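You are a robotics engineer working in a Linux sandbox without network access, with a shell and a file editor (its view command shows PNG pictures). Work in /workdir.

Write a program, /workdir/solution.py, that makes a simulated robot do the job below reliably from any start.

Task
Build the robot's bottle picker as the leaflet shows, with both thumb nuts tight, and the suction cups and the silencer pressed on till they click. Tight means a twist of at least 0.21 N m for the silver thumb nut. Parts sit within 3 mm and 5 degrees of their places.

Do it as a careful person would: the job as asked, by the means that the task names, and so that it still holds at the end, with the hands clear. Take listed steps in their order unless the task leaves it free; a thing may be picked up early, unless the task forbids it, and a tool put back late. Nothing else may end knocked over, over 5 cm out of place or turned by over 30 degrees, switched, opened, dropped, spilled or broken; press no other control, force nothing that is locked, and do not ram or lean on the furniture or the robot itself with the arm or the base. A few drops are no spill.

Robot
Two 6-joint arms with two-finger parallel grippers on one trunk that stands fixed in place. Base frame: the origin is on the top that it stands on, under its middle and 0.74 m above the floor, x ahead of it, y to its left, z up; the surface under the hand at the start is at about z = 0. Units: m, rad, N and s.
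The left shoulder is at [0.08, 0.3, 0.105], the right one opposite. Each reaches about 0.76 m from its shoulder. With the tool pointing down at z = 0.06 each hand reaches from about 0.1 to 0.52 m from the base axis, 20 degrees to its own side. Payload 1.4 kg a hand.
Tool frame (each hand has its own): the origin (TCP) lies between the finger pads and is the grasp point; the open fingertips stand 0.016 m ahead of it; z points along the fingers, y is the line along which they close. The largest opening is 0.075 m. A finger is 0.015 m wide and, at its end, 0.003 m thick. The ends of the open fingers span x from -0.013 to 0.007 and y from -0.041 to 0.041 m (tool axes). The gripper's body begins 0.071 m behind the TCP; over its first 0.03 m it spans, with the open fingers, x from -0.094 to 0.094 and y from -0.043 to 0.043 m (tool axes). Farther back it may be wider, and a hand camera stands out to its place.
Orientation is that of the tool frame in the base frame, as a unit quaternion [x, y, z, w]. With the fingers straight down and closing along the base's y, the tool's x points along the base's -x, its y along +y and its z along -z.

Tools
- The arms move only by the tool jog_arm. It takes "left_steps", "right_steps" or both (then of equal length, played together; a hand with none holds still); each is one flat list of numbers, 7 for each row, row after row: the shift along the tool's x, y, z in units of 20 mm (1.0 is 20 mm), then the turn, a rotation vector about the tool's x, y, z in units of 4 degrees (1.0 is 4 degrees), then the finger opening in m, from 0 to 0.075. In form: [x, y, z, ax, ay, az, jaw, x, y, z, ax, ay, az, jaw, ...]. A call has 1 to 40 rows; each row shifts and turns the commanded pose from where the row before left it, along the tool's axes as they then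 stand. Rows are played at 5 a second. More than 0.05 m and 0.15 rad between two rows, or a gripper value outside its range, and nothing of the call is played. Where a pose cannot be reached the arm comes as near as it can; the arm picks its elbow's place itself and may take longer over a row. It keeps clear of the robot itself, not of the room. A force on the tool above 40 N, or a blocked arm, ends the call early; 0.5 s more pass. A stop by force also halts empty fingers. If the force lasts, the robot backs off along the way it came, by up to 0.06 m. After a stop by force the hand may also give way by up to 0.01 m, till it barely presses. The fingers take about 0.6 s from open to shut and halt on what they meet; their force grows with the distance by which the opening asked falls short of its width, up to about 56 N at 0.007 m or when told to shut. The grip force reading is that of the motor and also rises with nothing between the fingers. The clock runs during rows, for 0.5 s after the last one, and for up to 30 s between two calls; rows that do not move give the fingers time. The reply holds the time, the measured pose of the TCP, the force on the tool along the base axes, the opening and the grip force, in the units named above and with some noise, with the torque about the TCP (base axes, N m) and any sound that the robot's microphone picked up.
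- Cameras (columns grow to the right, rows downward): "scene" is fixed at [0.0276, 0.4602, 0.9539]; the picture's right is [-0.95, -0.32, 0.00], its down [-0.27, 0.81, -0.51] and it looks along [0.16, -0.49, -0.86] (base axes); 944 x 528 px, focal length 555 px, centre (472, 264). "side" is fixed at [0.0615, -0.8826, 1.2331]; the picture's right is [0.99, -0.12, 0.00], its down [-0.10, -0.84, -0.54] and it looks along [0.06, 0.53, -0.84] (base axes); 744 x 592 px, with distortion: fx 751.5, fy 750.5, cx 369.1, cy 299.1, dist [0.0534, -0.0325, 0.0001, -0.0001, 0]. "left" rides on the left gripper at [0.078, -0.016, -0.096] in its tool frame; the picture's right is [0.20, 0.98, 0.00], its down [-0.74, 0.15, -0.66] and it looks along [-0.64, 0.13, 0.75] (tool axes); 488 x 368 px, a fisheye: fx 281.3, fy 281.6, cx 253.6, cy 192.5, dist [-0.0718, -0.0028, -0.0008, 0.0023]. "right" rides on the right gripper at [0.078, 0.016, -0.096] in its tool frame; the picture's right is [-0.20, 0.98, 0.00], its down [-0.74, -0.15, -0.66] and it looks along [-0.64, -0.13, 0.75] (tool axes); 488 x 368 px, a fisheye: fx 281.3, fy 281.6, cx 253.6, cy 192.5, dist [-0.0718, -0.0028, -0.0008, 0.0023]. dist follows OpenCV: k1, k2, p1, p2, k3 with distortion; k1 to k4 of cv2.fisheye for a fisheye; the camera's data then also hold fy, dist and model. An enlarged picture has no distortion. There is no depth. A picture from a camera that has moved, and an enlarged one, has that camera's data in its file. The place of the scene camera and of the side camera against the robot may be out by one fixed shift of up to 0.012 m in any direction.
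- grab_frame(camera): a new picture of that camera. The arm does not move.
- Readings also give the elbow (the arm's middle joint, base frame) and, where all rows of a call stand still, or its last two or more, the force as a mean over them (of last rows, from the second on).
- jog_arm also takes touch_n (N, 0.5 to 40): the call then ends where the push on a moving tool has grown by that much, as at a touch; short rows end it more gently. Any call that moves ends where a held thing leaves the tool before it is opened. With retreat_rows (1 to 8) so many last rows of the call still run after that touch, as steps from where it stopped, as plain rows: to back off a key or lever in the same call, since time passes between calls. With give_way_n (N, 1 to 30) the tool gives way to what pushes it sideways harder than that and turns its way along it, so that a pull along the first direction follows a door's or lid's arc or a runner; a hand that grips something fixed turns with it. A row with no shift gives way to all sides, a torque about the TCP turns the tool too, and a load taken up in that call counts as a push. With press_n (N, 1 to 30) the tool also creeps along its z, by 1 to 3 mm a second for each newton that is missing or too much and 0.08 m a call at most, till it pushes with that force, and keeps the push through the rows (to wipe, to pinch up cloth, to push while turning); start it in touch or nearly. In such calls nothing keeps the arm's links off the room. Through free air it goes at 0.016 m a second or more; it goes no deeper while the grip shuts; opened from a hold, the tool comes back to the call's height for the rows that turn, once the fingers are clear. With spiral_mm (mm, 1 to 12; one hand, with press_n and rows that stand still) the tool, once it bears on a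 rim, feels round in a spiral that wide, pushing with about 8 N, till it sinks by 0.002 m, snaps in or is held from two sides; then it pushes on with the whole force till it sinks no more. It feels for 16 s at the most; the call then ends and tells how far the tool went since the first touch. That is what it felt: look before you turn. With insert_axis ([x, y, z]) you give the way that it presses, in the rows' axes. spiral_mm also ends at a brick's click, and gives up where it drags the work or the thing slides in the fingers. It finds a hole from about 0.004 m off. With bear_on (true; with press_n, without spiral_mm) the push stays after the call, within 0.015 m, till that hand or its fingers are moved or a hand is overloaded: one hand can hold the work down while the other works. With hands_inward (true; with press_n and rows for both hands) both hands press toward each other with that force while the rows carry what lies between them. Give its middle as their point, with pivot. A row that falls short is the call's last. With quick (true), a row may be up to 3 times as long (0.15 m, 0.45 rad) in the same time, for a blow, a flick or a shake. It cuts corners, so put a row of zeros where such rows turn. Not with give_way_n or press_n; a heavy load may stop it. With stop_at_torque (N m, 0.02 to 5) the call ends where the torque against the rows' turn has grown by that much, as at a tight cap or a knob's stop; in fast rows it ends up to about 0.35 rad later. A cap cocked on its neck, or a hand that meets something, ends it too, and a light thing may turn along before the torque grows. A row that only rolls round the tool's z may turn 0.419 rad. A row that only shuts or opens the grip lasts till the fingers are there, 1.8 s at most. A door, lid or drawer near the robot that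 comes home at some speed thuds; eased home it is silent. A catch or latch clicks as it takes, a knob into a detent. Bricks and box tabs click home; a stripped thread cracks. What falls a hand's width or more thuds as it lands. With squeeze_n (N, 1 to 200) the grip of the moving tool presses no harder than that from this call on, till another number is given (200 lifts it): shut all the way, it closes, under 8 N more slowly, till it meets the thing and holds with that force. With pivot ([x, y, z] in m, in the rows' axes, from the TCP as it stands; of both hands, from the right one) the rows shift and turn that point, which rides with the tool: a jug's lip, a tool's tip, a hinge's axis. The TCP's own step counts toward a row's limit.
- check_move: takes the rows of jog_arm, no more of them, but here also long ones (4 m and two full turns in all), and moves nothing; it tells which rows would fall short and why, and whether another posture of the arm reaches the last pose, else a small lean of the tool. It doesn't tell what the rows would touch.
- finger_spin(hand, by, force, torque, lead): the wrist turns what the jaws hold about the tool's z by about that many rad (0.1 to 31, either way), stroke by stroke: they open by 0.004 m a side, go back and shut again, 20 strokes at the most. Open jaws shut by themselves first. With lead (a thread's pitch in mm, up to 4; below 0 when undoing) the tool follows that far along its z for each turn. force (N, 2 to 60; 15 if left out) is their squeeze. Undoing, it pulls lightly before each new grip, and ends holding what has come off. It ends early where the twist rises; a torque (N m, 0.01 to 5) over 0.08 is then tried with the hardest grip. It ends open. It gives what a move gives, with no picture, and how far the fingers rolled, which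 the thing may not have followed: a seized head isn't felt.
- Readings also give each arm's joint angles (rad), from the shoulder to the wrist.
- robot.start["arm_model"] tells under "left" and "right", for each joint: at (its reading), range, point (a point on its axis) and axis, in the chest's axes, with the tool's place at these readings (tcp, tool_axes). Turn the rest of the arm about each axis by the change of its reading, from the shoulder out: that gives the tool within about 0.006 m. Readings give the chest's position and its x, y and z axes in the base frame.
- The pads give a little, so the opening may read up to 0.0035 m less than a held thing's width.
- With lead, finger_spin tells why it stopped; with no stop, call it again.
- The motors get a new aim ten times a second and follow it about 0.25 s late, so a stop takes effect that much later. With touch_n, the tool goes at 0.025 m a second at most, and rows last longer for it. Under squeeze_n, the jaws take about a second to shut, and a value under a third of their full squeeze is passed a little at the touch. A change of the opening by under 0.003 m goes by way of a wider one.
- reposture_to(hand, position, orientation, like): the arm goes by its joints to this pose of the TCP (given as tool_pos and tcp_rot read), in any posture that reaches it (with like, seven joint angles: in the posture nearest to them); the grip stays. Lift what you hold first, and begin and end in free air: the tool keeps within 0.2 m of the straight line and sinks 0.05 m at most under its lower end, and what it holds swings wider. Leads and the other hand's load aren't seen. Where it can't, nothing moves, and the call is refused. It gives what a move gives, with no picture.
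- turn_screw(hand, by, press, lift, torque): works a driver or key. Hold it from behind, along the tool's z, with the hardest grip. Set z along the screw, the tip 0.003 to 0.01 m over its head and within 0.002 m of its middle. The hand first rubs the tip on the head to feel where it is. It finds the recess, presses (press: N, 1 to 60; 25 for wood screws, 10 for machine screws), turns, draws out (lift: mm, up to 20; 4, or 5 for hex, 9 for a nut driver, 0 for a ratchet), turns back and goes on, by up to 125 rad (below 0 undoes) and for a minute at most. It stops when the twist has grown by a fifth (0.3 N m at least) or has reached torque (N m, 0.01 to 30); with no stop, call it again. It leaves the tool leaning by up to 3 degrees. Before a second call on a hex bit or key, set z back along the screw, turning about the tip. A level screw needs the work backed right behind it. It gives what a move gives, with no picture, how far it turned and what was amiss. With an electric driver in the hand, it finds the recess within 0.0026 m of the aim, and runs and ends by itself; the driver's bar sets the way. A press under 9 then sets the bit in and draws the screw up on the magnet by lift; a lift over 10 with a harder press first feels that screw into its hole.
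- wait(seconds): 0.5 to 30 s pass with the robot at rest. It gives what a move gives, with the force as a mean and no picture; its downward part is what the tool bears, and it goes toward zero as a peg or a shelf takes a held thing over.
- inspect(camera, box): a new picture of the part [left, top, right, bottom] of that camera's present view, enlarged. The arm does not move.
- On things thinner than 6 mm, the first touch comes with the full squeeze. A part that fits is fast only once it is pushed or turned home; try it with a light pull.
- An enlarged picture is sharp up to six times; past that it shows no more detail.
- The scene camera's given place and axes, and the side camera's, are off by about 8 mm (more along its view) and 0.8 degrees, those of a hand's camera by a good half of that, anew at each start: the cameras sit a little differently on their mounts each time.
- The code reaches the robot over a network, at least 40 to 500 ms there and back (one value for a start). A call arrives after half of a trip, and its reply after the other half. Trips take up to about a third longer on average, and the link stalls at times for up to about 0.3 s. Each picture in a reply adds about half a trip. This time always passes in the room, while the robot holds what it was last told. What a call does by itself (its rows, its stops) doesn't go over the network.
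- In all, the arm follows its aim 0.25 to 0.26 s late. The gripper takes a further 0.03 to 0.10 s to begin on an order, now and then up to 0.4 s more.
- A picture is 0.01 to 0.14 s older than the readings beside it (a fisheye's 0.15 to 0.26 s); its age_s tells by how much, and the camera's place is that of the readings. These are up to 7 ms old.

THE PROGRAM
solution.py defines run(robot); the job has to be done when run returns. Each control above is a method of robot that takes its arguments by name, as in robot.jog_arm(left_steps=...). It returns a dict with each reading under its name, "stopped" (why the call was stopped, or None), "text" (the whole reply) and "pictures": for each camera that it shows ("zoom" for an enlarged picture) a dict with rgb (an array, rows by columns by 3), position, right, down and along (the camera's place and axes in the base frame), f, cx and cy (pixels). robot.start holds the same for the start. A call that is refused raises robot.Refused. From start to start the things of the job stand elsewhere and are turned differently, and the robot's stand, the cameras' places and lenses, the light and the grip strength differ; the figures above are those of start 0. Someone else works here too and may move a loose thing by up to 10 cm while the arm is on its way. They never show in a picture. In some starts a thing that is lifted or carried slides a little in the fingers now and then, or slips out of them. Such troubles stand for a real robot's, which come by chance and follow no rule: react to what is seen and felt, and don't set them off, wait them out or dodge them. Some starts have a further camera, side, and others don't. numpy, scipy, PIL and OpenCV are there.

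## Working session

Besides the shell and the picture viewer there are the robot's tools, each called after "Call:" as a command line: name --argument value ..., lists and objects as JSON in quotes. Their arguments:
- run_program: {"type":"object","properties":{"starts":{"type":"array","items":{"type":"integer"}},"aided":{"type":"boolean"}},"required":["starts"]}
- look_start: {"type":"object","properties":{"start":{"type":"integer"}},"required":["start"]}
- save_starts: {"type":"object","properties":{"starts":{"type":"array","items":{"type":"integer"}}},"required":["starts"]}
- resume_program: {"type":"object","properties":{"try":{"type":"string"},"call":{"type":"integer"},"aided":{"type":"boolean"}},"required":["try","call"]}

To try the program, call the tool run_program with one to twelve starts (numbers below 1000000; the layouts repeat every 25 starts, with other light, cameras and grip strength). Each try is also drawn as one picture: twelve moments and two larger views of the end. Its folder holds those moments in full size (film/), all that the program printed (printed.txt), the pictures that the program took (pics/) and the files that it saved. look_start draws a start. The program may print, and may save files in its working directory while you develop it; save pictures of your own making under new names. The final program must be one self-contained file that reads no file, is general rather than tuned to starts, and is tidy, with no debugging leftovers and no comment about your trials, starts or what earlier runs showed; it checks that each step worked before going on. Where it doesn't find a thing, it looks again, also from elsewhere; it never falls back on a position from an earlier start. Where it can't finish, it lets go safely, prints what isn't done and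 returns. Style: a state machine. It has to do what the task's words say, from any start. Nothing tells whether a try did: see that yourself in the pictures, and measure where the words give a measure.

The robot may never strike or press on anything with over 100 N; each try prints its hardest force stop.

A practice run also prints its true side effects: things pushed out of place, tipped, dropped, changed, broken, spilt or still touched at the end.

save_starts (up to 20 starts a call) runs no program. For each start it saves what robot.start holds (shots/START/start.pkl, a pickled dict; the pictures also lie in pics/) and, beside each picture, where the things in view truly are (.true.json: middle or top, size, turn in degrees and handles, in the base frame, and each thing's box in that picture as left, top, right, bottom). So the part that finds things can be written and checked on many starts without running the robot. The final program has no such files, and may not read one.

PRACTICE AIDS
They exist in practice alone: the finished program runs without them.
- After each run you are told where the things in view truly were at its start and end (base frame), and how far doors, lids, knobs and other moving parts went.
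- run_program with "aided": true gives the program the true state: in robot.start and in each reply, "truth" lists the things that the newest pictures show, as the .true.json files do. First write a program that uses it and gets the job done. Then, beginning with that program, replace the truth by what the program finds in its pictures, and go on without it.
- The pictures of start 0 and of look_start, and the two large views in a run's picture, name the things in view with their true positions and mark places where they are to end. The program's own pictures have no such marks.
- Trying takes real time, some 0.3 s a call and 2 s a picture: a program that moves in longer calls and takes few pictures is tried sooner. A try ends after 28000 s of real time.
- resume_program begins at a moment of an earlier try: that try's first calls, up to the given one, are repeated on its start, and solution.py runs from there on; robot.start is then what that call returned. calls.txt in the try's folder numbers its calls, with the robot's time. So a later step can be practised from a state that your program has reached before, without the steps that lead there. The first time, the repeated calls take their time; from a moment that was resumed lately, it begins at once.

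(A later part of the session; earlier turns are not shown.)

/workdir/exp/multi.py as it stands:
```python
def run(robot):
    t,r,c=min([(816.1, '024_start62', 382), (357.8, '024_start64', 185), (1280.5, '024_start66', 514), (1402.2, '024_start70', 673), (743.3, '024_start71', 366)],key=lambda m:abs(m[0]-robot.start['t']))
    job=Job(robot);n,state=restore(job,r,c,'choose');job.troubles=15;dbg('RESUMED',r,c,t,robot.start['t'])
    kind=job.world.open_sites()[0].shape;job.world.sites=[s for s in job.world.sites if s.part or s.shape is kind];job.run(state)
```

```bash
cd /workdir && wc -l src/*.py && cat dev/build.py && cat dev/multi.py && cat dev/mock2.sh
```

```text
   188 src/a_base.py
   226 src/b_shapes.py
   370 src/c_vision.py
   358 src/d_hand.py
   401 src/e_world.py
   216 src/f_plan.py
   441 src/g_job.py
  2200 total
"""build.py [files...]: core + harness + experiment files;  build.py dev: whole program with harness;  build.py final"""
import sys,glob,re,ast
src=sorted(glob.glob('/workdir/src/*.py'));a=sys.argv[1:]
text='\n\n'.join(open(f).read() for f in src)
if a==['final']:
    lines=text.split('\n');drop=set()
    for n in ast.walk(ast.parse(text)):
        if isinstance(n,ast.Expr) and isinstance(n.value,ast.Call) and getattr(n.value.func,'id','') in('dbg','keep','snapshot'):drop|=set(range(n.lineno-1,n.end_lineno))
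    out='\n'.join(l for i,l in enumerate(lines) if i not in drop)
else:
    out=text+open('/workdir/dev/devlog.py').read()+''.join('\n'+open('/workdir/'+f).read() for f in a if f.endswith('.py'))+'\n_run=run\ndef run(robot): _run(Logged(robot))\n'
    for r in [x[7:].split(':') for x in a if x.startswith('resume=')]:
        out+='def _run(robot):\n    job=Job(robot);n,state=restore(job,%r,%s,%r);job.run(state)\n'%(r[0],r[1],(r[2:] or [None])[0])
open('/workdir/dev/lib.py','w').write(text+'\nnp.set_printoptions(precision=2,suppress=True,linewidth=200)\ndef dbg(*a):pass\ndef keep(*a,**k):pass\ndef snapshot(*a):pass\n')
if a!=['lib']:
    G={};code=compile(out,'solution.py','exec');exec(code,G)
    import dis,builtins
    def walk(c):
        for i in dis.get_instructions(c):
            if i.opname=='LOAD_GLOBAL' and i.argval not in G and not hasattr(builtins,i.argval): print('UNDEFINED',i.argval,'in',c.co_name)
        for k in c.co_consts:
            if hasattr(k,'co_code'): walk(k)
    walk(code);open('/workdir/solution.py','w').write(out)
"""multi.py RUN:CALL ...: dev build that resumes at whichever of these 'choose' moments matches the robot's time"""
import sys,re,os
M=[]
for a in sys.argv[1:]:
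    r,c=a.split(':');t=[float(l.split()[-1]) for l in open(f'/workdir/runs/{r}/dbg.txt') if l.startswith(f'[{c}] STATE choose')][0];M.append((t,r,int(c)))
open('/workdir/exp/multi.py','w').write(f'''def run(robot):
    t,r,c=min({M!r},key=lambda m:abs(m[0]-robot.start['t']))
    job=Job(robot);n,state=restore(job,r,c,'choose');job.troubles=15;dbg('RESUMED',r,c,t,robot.start['t'])
    kind=job.world.open_sites()[0].shape;job.world.sites=[s for s in job.world.sites if s.part or s.shape is kind];job.run(state)
''')
os.system('python3 /workdir/dev/build.py dev exp/multi.py')
#!/bin/bash
cd /workdir/dev; printf '%s\n' "$@" | OMP_NUM_THREADS=1 xargs -P2 -I{} sh -c 'python3 mock.py {} 2>&1 | uniq -c | tail -8 | cut -c5-230'
```

```bash
cd /workdir && cat runs/025_start64/dbg.txt | cut -c1-200 | head -62
```

```text
[0] RESUMED 024_start64 185 357.8 357.9
[0] STATE choose left 357.9
[0] grasp left 10.4 [ 36.28 153.06  10.48] [-0.2   0.65 -0.04 -0.3   0.22 -0.57]
[0] STATE fetch left 357.9
[2] track cup stem 0.44 [-0.03 -0.03  0.38] [-0.36  0.6  -2.5 ]
[2] identify [ 36.28 153.06  10.48] ('cup stem', 0.31, array([ 50.65, 148.96,  17.95]), 74)
[4]    >> jog_arm {'touch_n': 6} ["stopped in row 2 (left hand): the force on the tool changed by as much as was asked; the commanded pose now lies on the row's line, as far along as the tool got"]
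[4] feel [ 1.56 -1.29 41.16] [ 7.7 -5.1 11.6]
[5]    >> jog_arm {'touch_n': 6} ["stopped in row 3 (left hand): the force on the tool changed by as much as was asked; the commanded pose now lies on the row's line, as far along as the tool got"]
[5] feel [ 1.33 -1.12 42.17] [-0.9 -0.4  0.9]
[5] TROUBLE the fingers met something on their way down to the cup stem
[5] STATE recover left 371.9
[7] STATE choose left 373.6
[7] grasp left 9.58 [ 35.92 153.65   7.98] [ 0.01  0.34  0.29 -0.68 -0.01 -0.05]
[7] STATE fetch left 373.6
[10] track cup stem 0.74 [-0.02 -0.01  0.01] [-0.4   0.69  0.6 ]
[10] identify [ 35.92 153.65   7.98] ('cup stem', 0.74, array([ 35.53, 154.34,   8.59]), 98)
[10] looked from aside [ 80.92 198.65  71.01] [ 0.27  0.25  0.18 -0.48 -0.01  1.81]
[13] feel [0.04 0.46 0.36] [-0.1 -0.2  1.7]
[14] shut 20.6 [-0.7  0.2  2.9]
[15] TROUBLE the left hand did not get the cup stem
[15] STATE recover left 400.7
[17] STATE choose left 402.4
[17] grasp left 10.71 [ 35.52 154.34   8.58] [ 0.01  0.6  -0.02 -0.37 -0.01 -0.05]
[17] STATE fetch left 402.4
[20] track cup stem 0.16 [-1.27 -0.45 -0.98] [ 4.95 -0.34 -0.49]
[20] identify [ 35.52 154.34   8.58] ('cup stem', 0.76, array([ 44.53, 157.04,   9.22]), 98)
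[20] STATE choose left 414.6
[20] grasp left 11.39 [ 44.53 157.04   9.22] [ 0.04  0.33  0.3  -0.68 -0.01 -0.04]
[20] STATE fetch left 414.6
[23] track cup stem 0.58 [-0.03 -0.05 -0.25] [ 0.98 -1.93  0.82]
[23] identify [ 44.53 157.04   9.22] ('cup stem', 0.62, array([ 45.51, 155.14,  10.09]), 98)
[23] looked from aside [ 89.53 202.04  72.17] [ 0.06  0.44 -0.09 -0.41 -0.01 -0.86]
[26]    >> jog_arm {'touch_n': 6} ['stops so far: 1, the hardest at 42 N', 'stopped in row 3 (left hand): the force on the tool passed its limit at 42 N (the readings are from after the stop); the com
[26] feel [-1.56  0.73 39.61] [ 2.2 -1.  17. ]
[27]    >> jog_arm {'touch_n': 6} ['stops so far: 1, the hardest at 42 N', "stopped in row 2 (left hand): the force on the tool changed by as much as was asked; the commanded pose now lies on the row'
[27] feel [-1.27  0.52 40.87] [-0.5 -1.5  3.3]
[27] TROUBLE the fingers met something on their way down to the cup stem
[27] STATE recover left 436.9
[28]    >> reposture_to {'hand': 'left', 'position': [0.3678, 0.3105, 0.0604], 'orientation': [-0.001, 0.999, -0.001, 0.032], 'like': [-0.031, 0.271, 0.0, 1.766, 1.04, 1.567, -0.03]} ['stops so far: 1
[29]    >> reposture_to {'hand': 'right', 'position': [0.0828, -0.5676, 0.1437], 'orientation': [0.654, 0.756, -0.028, 0.001], 'like': [-1.457, 0.119, 0.0, 1.62, 1.363, 1.611, -0.031]} ['stops so far:
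[29] STATE choose left 438.6
[29] grasp left 6.74 [ 45.51 155.14  10.09] [-0.03  0.37  0.24 -0.67 -0.01 -0.37]
[29] STATE fetch left 438.6
[30]    >> jog_arm {} ['stops so far: 1, the hardest at 42 N']
[31]    >> jog_arm {} ['stops so far: 1, the hardest at 42 N']
[32] track cup stem 0.65 [0.08 0.18 0.05] [-0.2   0.61 -0.65]
[32] identify [ 45.51 155.14  10.09] ('cup stem', 0.65, array([ 45.32, 155.74,   9.42]), 98)
[32] looked from aside [ 90.51 200.14  73.03] [ 0.05  0.44 -0.09 -0.41 -0.01 -0.86]
[33]    >> jog_arm {} ['stops so far: 1, the hardest at 42 N']
[34]    >> jog_arm {} ['stops so far: 1, the hardest at 42 N']
[35]    >> jog_arm {'touch_n': 6} ['stops so far: 1, the hardest at 42 N']
[35] feel [ 0.89 -0.44  1.21] [ 0.4 -0.5  0.7]
[36]    >> jog_arm {} ['stops so far: 1, the hardest at 42 N']
[36] shut 12.8 [0.6 0.5 2.6]
[37]    >> jog_arm {'touch_n': 8} ['stops so far: 1, the hardest at 42 N']
[37] STATE choose left 456.4
[37] STATE lay_down left 456.4
[38]    >> jog_arm {} ['stops so far: 1, the hardest at 42 N']
[39]    >> jog_arm {'touch_n': 4} ['stops so far: 1, the hardest at 42 N', "stopped in row 8 (left hand): the force on the tool changed by as much as was asked; the commanded pose now lies on the row'
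[39] feel [ 0.72 -0.44 10.39] [-1.5 -0.6 -0.5]
[40]    >> jog_arm {'touch_n': 4} ['stops so far: 1, the hardest at 42 N', "stopped in row 3 (left hand): the force on the tool changed by as much as was asked; the commanded pose now lies on the row'
```

```bash
cd /workdir && cat src/g_job.py
```

```text
# --------------------------------------------------------------------------------- pressing and screwing

HUNT = np.array([(0, 0), (0, 0), (1.4, 0), (0, 1.4), (0, -1.4), (-1.4, 0)]) * MM
CLICK_FORCE = 22
LEAST_TWIST, GOOD_TWIST = 0.24, 0.36
THREAD_LEAD, NUT_TRAVEL = 1.25 * MM / (2 * np.pi), 7 * MM
OPEN_TO_TURN = NUT.grip.width + 0.012


def lower_into(hand, site):
    """Lowers the held part. Where it lands on the rim, it is lifted and tried a little aside. Tells whether it is in."""
    def height():
        return (hand.T @ hand.hold - site.T)[2, 3]

    centred = shift(*(site.T - hand.T @ hand.hold)[:3, 3]) @ hand.T
    for attempt, (x, y) in enumerate(HUNT):
        if attempt:
            hand.move(shift(z=site.entry + 0.003 - height()) @ hand.goal, step=0.008, rest=2)
            hand.settle(shift(x, y, site.entry + 0.003) @ centred, 0.6 * MM, 3)
        hand.feel(shift(z=(site.T - hand.goal @ hand.hold)[2, 3]) @ hand.goal, beyond=0.003, enough=site.caught)
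        if hand.link.clicked or height() < site.caught:
            return True
        if height() > site.entry + 0.003:
            break
    return False


def press_on(hand, most):
    """Presses the held part down, a little harder at a time, till it clicks.

    A light push is kept till the fingers open, so that the arm does not prise the part off again.
    """
    idle = hand.read("force")[2]
    for _ in range(14):
        if hand.link.clicked or hand.read("force")[2] - idle > most:
            break
        hand.move(shift(z=-0.002) @ hand.goal, rest=3)
        dbg("press", hand.T[2, 3] / MM, hand.read("force")[2] - idle)
    excess = (hand.T - hand.goal)[2, 3] - 0.004
    if excess > 0.001:
        hand.move(shift(z=excess) @ hand.goal, step=0.001, rest=5)


class Wrench:
    """A hand that holds a nut on its stud and turns it."""

    def __init__(self, hand, site, solids):
        self.hand, self.site, self.solids = hand, site, solids
        self.axis, self.run_down = (hand.T @ hand.hold)[:3, 3], 0.0

    def room(self, way):
        """The angle by which it can turn that way."""
        angle, T = 0.0, shift(z=0.002) @ self.hand.goal
        while abs(angle) < 3.6 and rate(self.hand, turned(T, rot_z(angle + 0.1 * way), self.axis), OPEN_TO_TURN,
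                                        self.solids, 0):
            angle += 0.1 * way
        return angle - 0.1 * way

    def turn(self, angle, sink=0.0, press=0.0, **options):
        """Turns about the stud, sinking as it goes, and by `press` more in the middle of the turn."""
        start, count = self.hand.goal, int(abs(angle) / 0.13) + 1
        return self.hand.move(*[shift(z=-sink * t - press * np.sin(np.pi * t)) @ turned(start, rot_z(angle * t), self.axis)
                                for t in np.arange(1, count + 1) / count], **options)

    def stroke(self):
        """Runs the nut down as far as the wrist goes. Tells whether it still runs free."""
        angle = self.room(-1)
        self.run_down -= angle
        return not self.turn(angle, -angle * THREAD_LEAD, 2 * MM, stop_at_torque=0.25)

    def tighten(self, torque):
        """Turns on in small steps till the twist stays above a torque. Returns the twist that it got to."""
        hand, twists = self.hand, []
        while len(twists) < 24 and self.room(-1) < 0 and sum(twists[-3:]) < 3 * torque:
            self.turn(-0.025, rest=2)
            twists.append(hand.read("ft_torque")[2])
        dbg("tighten", torque, twists)
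        self.turn(rot_log(hand.T @ inverse(hand.goal))[2], rest=1)
        return sum(twists[-3:]) / 3

    def regrip(self):
        """Opens, turns back and shuts again. Tells whether it has the nut, with room for a stroke."""
        hand, self.axis = self.hand, self.site.T[:3, 3]
        hand.move(jaw=OPEN_TO_TURN, rest=2)
        self.turn(self.room(1))
        position = self.axis + (NUT.grip.z + NUT.grip.ahead + 0.7 * MM) * UP
        hand.settle(pose(swing(hand.T[:3, 2], -UP) @ hand.T[:3, :3], position), 1.5 * MM, 1)
        hand.move(jaw=0, rest=2)
        return abs(hand.opening - NUT.grip.width) < 5 * MM and self.room(-1) < -0.6


# ----------------------------------------------------------------------------------- the state machine

MOST_TROUBLES, MOST_FUMBLES, MOST_SECONDS = 30, 3, 4000


class Job:
    """Each state is a method that returns the name of the next state, or raises Trouble."""

    def __init__(self, robot):
        self.link, self.world = Link(robot), World()
        self.hands, self.hand, self.overview = [], None, None
        self.plan = self.part = self.site = None
        self.lost_at, self.searches, self.troubles = [], 0, 0

    def run(self, state="find_fixture"):
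        while state:
            dbg("STATE", state, self.hand and self.hand.name, self.link.reading["t"])
            snapshot(self, state)
            try:
                state = getattr(self, state)()
            except Trouble as trouble:
                print(f"{state}: {trouble}")
                dbg("TROUBLE", trouble)
                self.troubles += 1
                state = "recover" if self.troubles < MOST_TROUBLES else "finish"

    # Getting to know the cell

    def find_fixture(self):
        world, pictures = self.world, self.link.robot.start["pictures"]
        cameras = [camera for camera in ("scene", "side") if camera in pictures]
        for attempt, camera in enumerate(cameras * 3):
            view = View(pictures[camera]) if attempt < len(cameras) else self.link.picture(camera)
            fit = find_cell(view, world.landmarks)
            if fit.count > 200 and fit.support > 0.45:
                leaflet, fit = find_large(view, LEAFLET, LEAFLET_REST, 0.25)
                if fit.count > 70:
                    break
        else:
            print("The manifold bar or its leaflet is not to be seen.")
            return "finish"
        world.leaflet.put(leaflet)
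        base = levelled(view.T @ inverse(view.given))
        self.overview = camera, view.T
        self.hands = left, right = [Hand(self.link, name, base) for name in ("left", "right")]
        left.other, right.other = right, left
        world.add_robot(left.model.foot, right.model.foot)
        return "calibrate"

    def calibrate(self):
        for hand in self.hands:
            if len(hand.model.sightings) < 5:
                calibrate(self.world, self.use(hand))
        self.world.add_robot(*(hand.model.foot for hand in self.hands))
        dbg("feet", [untwist(hand.model.foot) / MM for hand in self.hands])
        return "search"

    def search(self):
        """Looks over the table, first where a part was last known, till all parts are found."""
        world, dismissed = self.world, [] if self.searches else list(self.lost_at)
        if self.searches == 2:
            world.parts = [part for part in world.parts if part not in world.loose(SMALL_PARTS)]
        places = TABLE.top(0.02, 0.03) + 0.008 * UP
        interest = np.exp(-norm((places - (self.lost_at or [0])[-1])[:, :2]) / 0.15) + 0.02
        posts = [post for hand in self.hands for post in lookouts(world, hand, places, 7 * self.searches)]
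        for _ in range(min(24, len(posts))):
            if world.missing():
                k = np.argmax([interest[seen].sum() * (2 if hand is self.hand else 1) for hand, _, seen in posts])
                hand, T, seen = posts.pop(k)
                travel(world, self.use(hand), T, jaw=0.012)
                observe(world, hand, self.searches > 0, dismissed)
                interest[seen] *= 0.1
        dbg("parts", [(p.shape.name[-4:], (p.middle / MM).astype(int).tolist()) for p in world.loose(SMALL_PARTS)])
        self.searches = self.searches + 1 if world.missing() else 0
        return "choose"

    # Deciding

    def choose(self):
        world, sites, self.plan = self.world, self.world.open_sites(), None
        if not sites or self.troubles >= MOST_TROUBLES or self.link.reading["t"] > MOST_SECONDS:
            return "finish"
        for hand in self.hands:
            if hand.held:
                self.use(hand)
                if hand.fumbles >= MOST_FUMBLES:
                    return "lay_down" if hand.fumbles < 2 * MOST_FUMBLES else "put_down"
                self.plan = next(filter(None, (route(world, hand, hand.held, hand.hold) for route in ROUTES)), None)
                return self.plan.state if self.plan else "lay_down"
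        parts = world.loose([sites[0].shape])
        if world.missing() and not (parts and self.searches):
            return "search" if self.searches < 3 else "finish"
        self.plan = next_grasp(world, self.hands, parts, self.hand)
        if not self.plan:
            for hand in self.hands:
                hand.failed_poses = hand.failed_poses[-1:]
            self.forget(*parts)
            raise Trouble(f"no hand can take the {sites[0].shape.name} as it lies")
        dbg("grasp", self.plan.hand.name, self.plan.cost, self.plan.part.middle / MM, self.plan.hand.model.angles(self.plan.T))
        return "fetch"

    # Handling parts

    def fetch(self):
        """Looks at the chosen part from close above, and takes it if it still is as the plan has it."""
        world, (_, hand, part, T, grip) = self.world, self.plan
        over = shift(z=part.top + 0.03 - T[2, 3]) @ T
        post = viewpoint(world, hand, part, over, grip.opening)
        travel(world, self.use(hand), post, jaw=grip.opening)
        shape, before = part.shape, part.T
        if not look_at(world, hand, part):
            self.plan = None
            self.forget(part)
            raise Trouble(f"the {shape.name} is not where it was")
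        T = followed(self.plan, before)
        part.tries += 1
        if T is None or part.shape is not shape:
            self.troubles += part.tries > 4
            return "choose"
        if post is not over:
            dbg("looked from aside", post[:3, 3] / MM, hand.model.angles(post))
            travel(world, hand, shift(z=part.top + 0.03 - T[2, 3]) @ T)
        hand.move(*straight_up(hand, T, part.top + OVER)[-1:], step=0.015, rest=2)
        hand.resync(1)
        if hand.feel(T) > 4 * MM:
            raise Trouble(f"the fingers met something on their way down to the {shape.name}")
        hand.settle(T, 1.2 * MM, 1)
        close_on(hand, part, part.T, grip)
        self.site = next((site for site in world.open_sites() if site.holds(part.T, site.entry + MM)), None)
        if self.site:
            return "screw" if shape is NUT else "seat"
        pull_clear(world, hand)
        return "choose"

    def set_down(self):
        """Stands the held part on the table, to be taken anew."""
        T = self.carry(self.plan.T, self.plan.aim, 0.018)
        if T is not None:
            if self.hand.feel(T, beyond=0.008, touch=4) > 0.014:
                raise Trouble("something is in the way on the table")
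            self.let_go(levelled(self.hand.T @ self.hand.hold))
        return "choose"

    def lay_down(self):
        """Puts the held part on a free spot, however it sits in the fingers."""
        hand, part = self.hand, self.hand.held
        self.plan = route_to_free_spot(self.world, hand, part, hand.hold)
        if not self.plan:
            raise Trouble(f"there is no room to put the {part.shape.name} down")
        travel(self.world, hand, shift(z=0.03) @ self.plan.T)
        return self.put_down()

    def put_down(self):
        """Lowers the held part onto whatever is below it."""
        hand = self.hand
        hand.feel(shift(z=-apply(hand.goal, hand.points())[:, 2].min()) @ hand.goal, beyond=0.008, touch=4)
        self.troubles += 1
        self.let_go(hand.T @ hand.hold)
        return "choose"

    def hand_over(self):
        """One hand holds the part up, the other takes it by its top."""
        world, giver, taker, part = self.world, self.hand, self.hand.other, self.hand.held
        shape, before = part.shape, giver.hold
        travel(world, giver, self.plan.T)
        if not measure_hold(giver, giver.look(apply(giver.T @ giver.hold, UP * shape.height / 2), 0.11)):
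            raise Trouble(f"the {shape.name} is not seen in the fingers")
        if norm(apply(before, shape.points) - apply(giver.hold, shape.points)).max() > 0.008:
            return "choose"
        P = giver.T @ giver.hold
        T = P @ self.plan.aim
        travel(world, taker, T @ shift(z=-STAND_OFF), jaw=shape.grip.width + 0.03)
        try:
            for search, back in ((0.025, 0.036), (0.005, 0.032)):
                align_on(taker, shape, P, search)
                taker.settle(T @ shift(z=-back), MM, 2)
            taker.move(jaw=shape.grip.opening, rest=2)
            if taker.feel(T, T[:3, 2]) > 4 * MM:
                raise Trouble("the hands met too early")
            taker.settle(T, MM, 2)
            close_on(taker, part, P, shape.grip)
        except Trouble:
            taker.move(T @ shift(z=-STAND_OFF), step=0.012)
            raise
        giver.held = None
        giver.move(jaw=giver.opening + shape.grip.slack, rest=3)
        giver.move(giver.goal @ shift(z=-STAND_OFF), step=0.012)
        return "choose"

    # Building

    def align(self):
        """Brings the held part just over its site."""
        self.site = site = self.plan.aim
        T = self.carry(self.plan.T, site.T, site.entry + 0.013)
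        if T is None:
            return "choose"
        self.hand.settle(shift(z=site.entry + 0.004) @ T, (0.9 if site.shape is KEEPER else 0.6) * MM)
        return "seat"

    def seat(self):
        """Lowers the held part into its site, and presses it on where it has to click."""
        hand, site = self.hand, self.site
        self.link.clicked = self.link.popped = False
        if not lower_into(hand, site):
            raise Trouble(f"the {site.name} does not go down")
        if site.shape is NUT and (hand.T @ hand.hold - site.T)[2, 3] < 2 * MM:
            hand.hold = hand.hold @ pose(rot_x(np.pi), UP * NUT.height)
            hand.move(shift(z=0.02) @ hand.goal, step=0.008)
            raise Trouble(f"the {site.name} slides down its stud: it is upside down")
        if site.shape is NUT:
            return "screw"
        if site.shape in (CUP, SILENCER):
            press_on(hand, CLICK_FORCE / 2 if site.fast else CLICK_FORCE)
            site.fast = self.link.clicked or site.fast and not self.link.popped
            if not site.fast:
                raise Trouble(f"the {site.name} did not click")
        self.let_go(site.T)
        return "check"

    def screw(self):
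        """Runs the nut down its stud stroke by stroke and draws it tight."""
        hand, site = self.hand, self.site
        wrench, friction, twist_wanted = Wrench(hand, site, self.world.solids()), [0.05], GOOD_TWIST
        while wrench.run_down < 2 * NUT_TRAVEL / THREAD_LEAD:
            if wrench.stroke():
                friction.append(hand.read("ft_torque")[2])
                dbg("stroke", (hand.T - site.T)[:3, 3] / MM, hand.read("force"), hand.read("ft_torque"))
            else:
                reached = wrench.tighten(twist_wanted + np.median(friction)) - np.median(friction)
                if reached >= twist_wanted:
                    print(f"The {site.name} is tight at {reached:.2f} N m.")
                    site.fast = True
                    break
                twist_wanted = max(LEAST_TWIST, twist_wanted - 0.03)
            if not wrench.regrip():
                break
        self.let_go(site.T)
        return "check"

    def check(self):
        """Looks whether the part that was just left sits in its site."""
        world, hand, site, part = self.world, self.hand, self.site, self.part
        for turn in (0.0, 0.7, -1.4):
            T = ease(hand, turned(hand.goal, rot_z(turn)))
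            if turn and T is not None:
                with contextlib.suppress(Trouble):
                    travel(world, hand, T)
            seen = look_at_site(world, hand, site, part)
            if seen is not None:
                part.put(seen)
                if site.holds(seen, 3 * MM):
                    break
        if part.T is site.T and not site.fast:
            self.forget(part)
            raise Trouble(f"the {site.name} is not seen in its place")
        if not site.holds(part.T, 3 * MM) or not (site.fast or site.shape in (STEM, KEEPER)):
            site.fast = False
            raise Trouble(f"the {site.name} is not home")
        part.put(site.T)
        site.part, part.state = part, "fitted"
        if self.link.popped:
            world.reopen(site)
            raise Trouble(f"the {site.name} or its neighbour was heard to come loose")
        return "choose"

    def recover(self):
        """Notes the pose at which a step went wrong, unless by a slip, and finds out what the hands still hold."""
        world, plan, self.plan = self.world, self.plan, None
        if plan and not (self.hand.held and self.hand.opening < EMPTY):
            self.hand.failed_poses.append(plan.T)
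        for hand in self.hands:
            hand.halt()
        for hand in self.hands:
            if hand.held:
                hand.fumbles += 1
                hand.move(jaw=0, rest=3, watch=False)
            if hand.held and hand.opening < EMPTY:
                P, self.hand = hand.T @ hand.hold, hand
                self.site = next((site for site in world.open_sites() if norm((P - site.T)[:2, 3]) < 0.015), None)
                self.let_go(self.site.T if self.site else P)
                if self.site:
                    return "check"
                self.forget(self.part)
        return "choose" if all(len(hand.model.sightings) >= 3 for hand in self.hands) else "calibrate"

    def finish(self):
        """Puts down whatever is still held, takes the hands clear and reports."""
        for hand in sorted(self.hands, key=lambda hand: hand is not self.hand):
            self.hand = hand
            for release in (self.lay_down, self.put_down):
                if hand.held:
                    with contextlib.suppress(Trouble):
                        release()
            with contextlib.suppress(Trouble):
                park(self.world, hand)
        undone = [site.name for site in self.world.sites if not site.part]
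        print("Not done: " + "; ".join(undone) if undone else "The bottle picker is built.")

    # Steps that several states share

    def use(self, hand):
        """Makes a hand the busy one, and takes the other out of its way."""
        self.hand = hand
        park(self.world, hand.other)
        return hand

    def forget(self, *parts):
        """Gives up what was believed about parts, so that they are looked for."""
        for part in parts:
            if part.shape is KEEPER:
                for hand in self.hands:
                    park(self.world, hand)
                view = self.link.picture(self.overview[0])
                view.T = self.overview[1]
                part.put(max((find_large(view, KEEPER, shift(z=z) @ levelled(part.T), 0.15) for z in (0, 0.012, 0.05)),
                             key=lambda result: result[1].count)[0])
            else:
                self.world.parts.remove(part)
                self.lost_at.append(part.middle)
                self.searches = 0

    def carry(self, planned, place, height):
        """Brings the held part over a place and looks at both.

        Returns the tool pose that puts it there, or None if it has shifted so far that the plan is void.
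        """
        world, hand, shape = self.world, self.hand, self.hand.held.shape
        travel(world, hand, shift(z=height) @ planned)
        middle = apply(hand.T @ hand.hold, UP * shape.height * 0.3)
        if not measure_hold(hand, sight(world, hand) if shape is KEEPER else sight(world, hand, middle, 0.12)):
            self.lay_down()
            raise Trouble(f"the {shape.name} was not seen in the fingers")
        P = hand.T @ hand.hold
        rotation = rot_z(0 if P[0, 0] > 0 else np.pi) if shape is KEEPER else levelled(P)[:3, :3]
        T = pose(rotation, place[:3, 3]) @ inverse(hand.hold)
        change = untwist(inverse(planned) @ T)
        return T if norm(change[:3]) < 5 * DEG and norm(change[3:]) < 6 * MM else None

    def let_go(self, P):
        """Leaves the held part at pose P and lifts the fingers clear of it."""
        hand, self.part = self.hand, self.hand.held
        hand.held, self.part.state = None, "loose"
        self.part.put(P)
        hand.move(jaw=max(hand.opening + 2 * MM, self.part.shape.grip.width) + OPEN_TO_LEAVE, rest=3)
        hand.move(*straight_up(hand, hand.goal, self.part.top + OVER + 5 * MM), step=0.015, rest=2)


def run(robot):
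    Job(robot).run()
```

```bash
cd /workdir && cat src/d_hand.py
```

```text
# ---------------------------------------------------------------------------------------------- arms
# Joint angles are base yaw, shoulder, elbow, wrist pitch, wrist tilt and roll; all zero with the upper
# arm upright, the forearm level and the fingers down.

FINGERS_DOWN = np.diag([-1.0, 1.0, -1.0])
LINKS = np.array([(20, 0, 0), (0, 0, 264), (245, 0, 60), (0, 0, -74), (0, 0, 0), (-44, 0, -166.3)]) * MM
JOINTS = ((rot_z, 2), (rot_y, 1), (rot_y, 1), (rot_y, 1), (rot_x, 0), (rot_z, 2))
JOINT_LOW = np.array([-2.55, -1.52, -1.05, -3.09, -1.52, -2.05])
JOINT_HIGH = np.array([2.55, 2.05, 1.47, -0.035, 1.52, 2.05])
LINK_WEIGHTS = np.array([0, 8, 9, 7, 0, 8])
WIDE_OPEN, EMPTY = 0.075, 0.004
GUARDED_FOOT, SAFE_ROOM = box((-40, 40), (-105, 105), (-105, -40)), 0.017


class Trouble(Exception):
    """A step did not work out."""


def tool_pose(position, yaw=0.0, lean=0.0):
    """Fingers down with the camera behind; a positive lean tips them forward, away from the camera."""
    return pose(rot_z(yaw) @ rot_y(-lean) @ FINGERS_DOWN, position)


def arm_chain(angles):
    """The tool pose, the joint positions (and the TCP) and the joint axes, from the shoulder's base."""
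    R, points, axes = np.eye(3), [np.zeros(3)], []
    for (rotation, axis), link, angle in zip(JOINTS, LINKS, angles):
        axes.append(R[:, axis])
        R = R @ rotation(angle)
        points.append(points[-1] + R @ link)
    return pose(R @ FINGERS_DOWN, points[-1]), np.array(points), np.array(axes)


def arm_angles(T):
    """Inverse of arm_chain. A pose that is too far away gives an elbow beyond its limit."""
    R = T[:3, :3] @ FINGERS_DOWN
    wrist = T[:3, 3] - R @ LINKS[5]
    yaw = np.arctan2(wrist[1], wrist[0])
    M = rot_z(-yaw) @ R
    pitch = np.arctan2(M[0, 2], M[2, 2])
    out = np.hypot(wrist[0], wrist[1]) - LINKS[0, 0] - LINKS[3, 2] * np.sin(pitch)
    high = wrist[2] - LINKS[3, 2] * np.cos(pitch)
    span, upper, fore = np.hypot(out, high), LINKS[1, 2], np.hypot(LINKS[2, 0], LINKS[2, 2])
    at_shoulder = np.arccos(min(1, (upper ** 2 + span ** 2 - fore ** 2) / (2 * upper * span)))
    at_elbow = np.arccos(min(1, max(-1, (upper ** 2 + fore ** 2 - span ** 2) / (2 * upper * fore))))
    shoulder = np.arctan2(out, high) - at_shoulder
    elbow = np.pi - at_elbow - np.arctan2(LINKS[2, 0], LINKS[2, 2])
    return np.array([yaw, shoulder, elbow, pitch - shoulder - elbow,
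                     np.arctan2(-M[1, 2], np.hypot(M[1, 0], M[1, 1])), np.arctan2(M[1, 0], M[1, 1])])


def gravity_torques(angles):
    _, points, axes = arm_chain(angles)
    moments = np.cumsum((LINK_WEIGHTS[:, None] * (points[:-1] + points[1:]) / 2)[::-1], 0)[::-1]
    levers = moments - np.cumsum(LINK_WEIGHTS[::-1])[::-1, None] * points[:-1]
    return levers[:, 0] * axes[:, 1] - levers[:, 1] * axes[:, 0]


class ArmModel:
    """Maps an arm's readings to where its hand truly is, learnt from what its camera sees.

    Parameters: joint offsets (6), twist of the base (6), twist of the camera mount (6), joint sag (6).
    At its home angles the TCP is where it is read, which gives the place of the arm's real `foot`.
    """
    SIGMA = np.r_[0.02, 0.02, 0.03, 0.07, 0.05, 0.05, 0.012, 0.012, 0.02, 0.02, 0.02, 0.01,
                  [0.007] * 3, [0.006] * 3, 1e-6, 0.001, 0.002, 0.005, 0.005, 1e-6]
    SAG = np.array([0, 0.0008, 0.0025, 0.009, 0.004, 0])

    def __init__(self, base, mount, home):
        self.first_base, self.first_mount, self.home, self.foot = base, mount, home, base
        self.sightings, self.mount_sightings = [], []
        self.spread = np.diag(self.SIGMA)
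        self.use(np.zeros(len(self.SIGMA)))

    def use(self, x):
        self.x, self.offsets, self.sag = x, x[:6], self.SAG + x[18:]
        self.base, self.mount = self.first_base @ twist(x[6:12]), self.first_mount @ twist(x[12:18])

    def true_angles(self, angles):
        return angles + self.offsets + self.sag * gravity_torques(angles)

    def tool(self, angles):
        return self.base @ arm_chain(self.true_angles(angles))[0]

    def angles(self, T):
        true = arm_angles(inverse(self.base) @ T)
        return true - self.offsets - self.sag * gravity_torques(true - self.offsets)

    def margin(self, T):
        """How far the tightest joint is from its limit at a pose, both as read and in truth."""
        angles = np.array([arm_angles(inverse(self.base) @ T) - self.offsets, arm_angles(inverse(self.foot) @ T)])
        return min((angles - JOINT_LOW).min(), (JOINT_HIGH - angles).min())

    @staticmethod
    def weights(information, turn, move):
        covariance = np.linalg.inv(information + np.eye(6)) + np.diag([turn ** 2] * 3 + [move ** 2] * 3)
        return np.linalg.cholesky(np.linalg.inv(covariance)).T

    def add_sighting(self, angles, camera, information):
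        self.sightings.append((angles, gravity_torques(angles), inverse(camera),
                               self.weights(information, 0.002, 0.5 * MM)))

    def add_mount(self, mount, information):
        self.mount_sightings.append((inverse(mount), self.weights(information, 0.002, 0.3 * MM)))

    def misfits(self):
        return [weights @ untwist(camera @ self.base @ arm_chain(angles + self.offsets + self.sag * load)[0]
                                  @ self.mount) for angles, load, camera, weights in self.sightings]

    def solve(self):
        def residuals(x):
            self.use(x)
            seen = [r / (1 + r @ r / 25) ** 0.35 for r in self.misfits()]
            mounts = [weights @ untwist(mount @ self.mount) for mount, weights in self.mount_sightings]
            return np.concatenate([x / self.SIGMA] + seen + mounts)

        solution = least_squares(residuals, self.x, x_scale=self.SIGMA, max_nfev=12, ftol=1e-3)
        self.spread = np.linalg.cholesky(np.linalg.inv(solution.jac.T @ solution.jac)).T
        self.use(solution.x)
        level = levelled(self.base)[:3, :3]
        x, y, _ = self.tool(self.home)[:3, 3] - level @ arm_chain(self.home)[0][:3, 3]
        self.foot = pose(level, (x, y, self.first_base[2, 3]))

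    def doubt(self, angles):
        """The likely error of the camera's direction and of its place at these readings."""
        x, camera, errors = self.x, inverse(self.tool(angles) @ self.mount), []
        for change in self.spread:
            self.use(x + 0.01 * change)
            errors.append(untwist(camera @ self.tool(angles) @ self.mount) / 0.01)
        self.use(x)
        errors = norm(np.transpose(errors))
        return errors[:3].max(), errors[3:].max()


class Hand:
    """One arm with its gripper and camera. All poses that it takes and gives are true ones."""

    def __init__(self, link, name, base):
        self.link, self.name = link, name
        self.side = 1 if name == "left" else -1
        joints = np.array(link.robot.start["arm_model"][name]["point"])
        self.root = shift(*(np.r_[joints[0, :2], joints[1, 2]] + link.reading["chest position"]).round(3))
        self.lens = View(link.robot.start["pictures"][name])
        self.model = ArmModel(base @ self.root, inverse(self.read_pose) @ self.lens.given, self.angles)
        self.aim, self.jaw, self.trim = self.read_pose, WIDE_OPEN, np.eye(4)
        self.other, self.held, self.hold = None, None, None
        self.failed_poses, self.fumbles = [], 0

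    def read(self, key):
        return np.array(self.link.reading[f"{self.name}_{key}"])

    @property
    def read_pose(self):
        return pose(Rotation.from_quat(self.read("tcp_rot")).as_matrix(), self.read("tool_pos"))

    @property
    def angles(self):
        return arm_angles(inverse(self.root) @ self.read_pose)

    @property
    def T(self):
        """The tool's pose: the arm model, trimmed by the last sight of the fixture from nearby."""
        return self.trim @ self.model.tool(self.angles)

    @property
    def goal(self):
        return self.trim @ self.model.tool(arm_angles(inverse(self.root) @ self.aim))

    @property
    def opening(self):
        return float(self.read("width"))

    @property
    def parking(self):
        yaw = self.side * 1.45
        return tool_pose(self.model.foot[:3, 3] * (1, 1, 0) + rot_z(yaw) @ (0.26, 0, 0.15), yaw)

    @property
    def parked(self):
        return norm((self.T - self.parking)[:3, 3]) < 0.04

    def as_read(self, T):
        """A true tool pose as the robot would read it."""
        return self.root @ arm_chain(self.model.angles(inverse(self.trim) @ T))[0]

    def aims(self, path, step):
        """The poses, as the robot reads them, that lead from the present aim along a path in small steps."""
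        aims = [self.aim]
        for T in path:
            start, goal = aims[-1], self.as_read(T)
            whole = untwist(inverse(start) @ goal)
            count = int(max(norm(whole[:3]) / 0.145, norm(whole[3:]) / step)) + 1
            aims += [blend(start, goal, (k + 1) / count) for k in range(count)]
        return aims

    def rows(self, aims, jaw):
        changes = [untwist(inverse(a) @ b) for a, b in zip(aims, aims[1:])]
        return {self.name + "_steps": [float(v) for x in changes for v in (*(x[3:] / 0.02), *(x[:3] / (4 * DEG)), jaw)]}

    def may_work_at(self, T, opening, rise):
        """Whether the robot lets the hand come down to a pose. Close to its own body, it is asked.

        The other arm does not count as long as it has yet to make way.
        """
        levels = [shift(z=rise * k) @ T for k in (1, 0.5, 0)]
        if all(self.elbow_room(P, gripper_points(opening)) > SAFE_ROOM + 0.012 for P in levels):
            return True
        way = [self.root @ arm_chain(angles)[0] for angles in np.linspace(self.angles, self.model.angles(levels[0]), 5)]
        trials = [self.as_read(shift(*rot_z(a)[0] * 2 * MM) @ P) for P in levels for a in np.arange(4) * np.pi / 2]
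        text = self.link.call("check_move", **self.rows([self.aim] + way + trials, opening))["text"]
        short = re.search(r"fall short: rows? ([\d, ]+)", text)
        return (not short or int(re.findall(r"\d+", short[1])[-1]) <= len(way)
                or "other arm" in text and not self.other.parked)

    def move(self, *path, jaw=None, step=0.03, rest=0, watch=True, **options):
        """Plays a path, then `rest` still rows. Returns why it was stopped, or an empty string."""
        self.jaw = self.jaw if jaw is None else float(np.clip(jaw, 0, WIDE_OPEN))
        aims, stopped = self.aims(path, step), ""
        aims += aims[-1:] * rest
        while len(aims) > 1 and not stopped:
            stopped, aims = self.play(aims[:41], options), aims[40:]
        if watch and self.held and ("left the tool" in stopped or self.opening < EMPTY):
            raise Trouble(f"the {self.held.shape.name} slipped out of the {self.name} hand")
        return stopped

    def play(self, aims, options):
        """Sends one call's rows, and keeps track of the pose that the robot is told to hold after it."""
        reply = self.link.call("jog_arm", **self.rows(aims, self.jaw), **options)
        stopped, reached, self.aim = reply["stopped"] or "", self.read_pose, aims[-1]
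        if "measured one" in stopped:
            self.aim = reached
        elif "row's line" in stopped:
            self.aim = min((blend(a, b, t) for a, b in zip(aims, aims[1:]) for t in np.linspace(0, 1, 13)),
                           key=lambda T: norm(untwist(inverse(reached) @ T) * (0.1, 0.1, 0.1, 1, 1, 1)))
        elif stopped or "out of reach" in reply["text"]:
            self.halt()
            return stopped or "out of reach"
        return stopped

    def halt(self):
        """Makes the pose that the hand has got to the one that it is told to hold."""
        self.aim = self.read_pose
        with contextlib.suppress(Trouble):
            self.link.call("reposture_to", hand=self.name, position=self.read("tool_pos").tolist(),
                           orientation=self.read("tcp_rot").tolist(), like=self.read("joint angles").tolist())

    def miss(self, T):
        """How far the tool, or the part in it, is from where a pose puts it; height counts less."""
        points = apply(self.hold, self.held.shape.points) if self.held else np.zeros((1, 3))
        return norm((apply(self.T, points) - apply(T, points)) * (1, 1, 0.5)).max()

    def settle(self, T, tolerance, tries=4):
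        """Closes in on a pose in free air, against the friction of the joints."""
        for _ in range(tries):
            if self.miss(T) > tolerance:
                self.aim = self.read_pose
                self.move(T, step=0.008, rest=2)
                dbg("settle", (self.T - T)[:3, 3] / MM, self.miss(T) / MM)

    def feel(self, T, direction=-UP, beyond=0.0, touch=6, enough=2.5 * MM):
        """Goes to a pose, or a little beyond it, till it touches. Returns by how much it stayed short."""
        short = np.inf
        for _ in range(5):
            stopped = self.move(shift(*direction * beyond) @ T, step=0.004, rest=1, touch_n=touch)
            before, short = short, (T - self.T)[:3, 3] @ direction
            dbg("feel", (self.T - T)[:3, 3] / MM, self.read("force"))
            if short < enough or short > before - 1.5 * MM:
                break
            if not stopped:
                self.resync(1)
        return short

    def resync(self, share=0.3):
        """In free air the hand rests near its aim: draws the reckoned aim towards the reading."""
        self.aim = blend(self.aim, self.read_pose, share)

    def look(self, point=None, span=None):
        """A picture of the hand camera: the whole view, or `span` metres round a point enlarged."""
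        self.lens.T = self.T @ self.model.mount
        view = self.link.picture(self.name, self.lens, point, span)
        view.T = self.lens.T
        return view

    def solids(self):
        """The gripper, as it hides things from its own camera."""
        T = self.T
        return [solid.at(T) for solid in gripper_solids(self.opening)]

    def limbs(self, T):
        """Upper arm, forearm, wrist and wrist motor at a tool pose: both ends and the radius of each."""
        _, points, axes = arm_chain(arm_angles(inverse(self.model.foot) @ T))
        shoulder, elbow, wrist, knuckle = apply(self.model.foot, points[1:5])
        across = self.model.foot[:3, :3] @ axes[4]
        return [(shoulder, elbow, 0.05), (elbow, wrist, 0.05), (wrist, knuckle, 0.045),
                (knuckle - 0.04 * across, knuckle + 0.09 * across, 0.038)]

    def body(self, T=None):
        """The whole arm, as it stands in the way of the other one."""
        T = self.T if T is None else T
        solids = [solid.at(T) for solid in gripper_solids(self.opening) + BODY_SOLIDS]
        if self.held:
            solids += [solid.at(T @ self.hold) for solid in self.held.shape.solids]
        return solids + [rod(*limb) for limb in self.limbs(T)]

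    def points(self):
        """Points on the gripper and on what it holds, in the tool frame."""
        points = gripper_points(self.opening)
        return np.vstack([points, apply(self.hold, self.held.shape.points)]) if self.held else points

    def skin(self, T, tool_points):
        """Points on the tool and on the wrist at a tool pose."""
        return np.vstack([apply(T, tool_points)] + [rims(*limb) for limb in self.limbs(T)[2:]])

    def elbow_room(self, T, tool_points):
        """About how far the tool stays from the feet and the upper arms, which the robot guards."""
        room = 0.03
        for hand in (self, self.other):
            local = inverse(hand.model.foot) @ T
            if norm(local[:2, 3]) < 0.27:
                shoulder, elbow = arm_chain(arm_angles(local) if hand is self else np.zeros(6))[1][1:3]
                points = apply(local, tool_points)
                along = np.clip((points - shoulder) @ (elbow - shoulder) / norm(elbow - shoulder) ** 2, 0, 1)
                from_arm = norm(points - shoulder - along[:, None] * (elbow - shoulder)).min() - 0.043
                room = min(room, from_arm, GUARDED_FOOT.distance(points).min())
        return room

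    def misgiving(self, T):
        """A cost for poses like those at which something has gone wrong."""
        changes = [untwist(inverse(T) @ failed) for failed in self.failed_poses if norm((T - failed)[:3, 3]) < 0.025]
        return sum(3.0 if norm(change[:3]) < 0.2 else 0.6 for change in changes)


class Link:
    """The connection to the robot. Keeps the newest readings, and notes when a part clicks on or pops off."""

    def __init__(self, robot):
        self.robot, self.reading = robot, robot.start
        self.clicked = self.popped = False

    def call(self, name, **arguments):
        try:
            reply = getattr(self.robot, name)(**arguments)
        except self.robot.Refused as refusal:
            raise Trouble(f"{name} was refused: {refusal}") from refusal
        if "left_tool_pos" in reply:
            self.reading = reply
        heard = " ".join(line for line in reply["text"].splitlines() if line.startswith("heard"))
        for sound in re.findall("snap|click|pop", heard):
            self.clicked, self.popped = sound != "pop", sound == "pop"
        return reply

    def picture(self, camera, lens=None, point=None, span=None):
        if point is None:
            return View(self.call("grab_frame", camera=camera)["pictures"][camera])
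        half = np.minimum(lens.scale(point) * span / 2, lens.size / 2 - 1)
        middle = np.clip(lens.pixels(point), half, lens.size - half)
        corners = [int(round(v)) for v in (*(middle - half), *(middle + half))]
        return View(self.call("inspect", camera=camera, box=corners)["pictures"]["zoom"])
```

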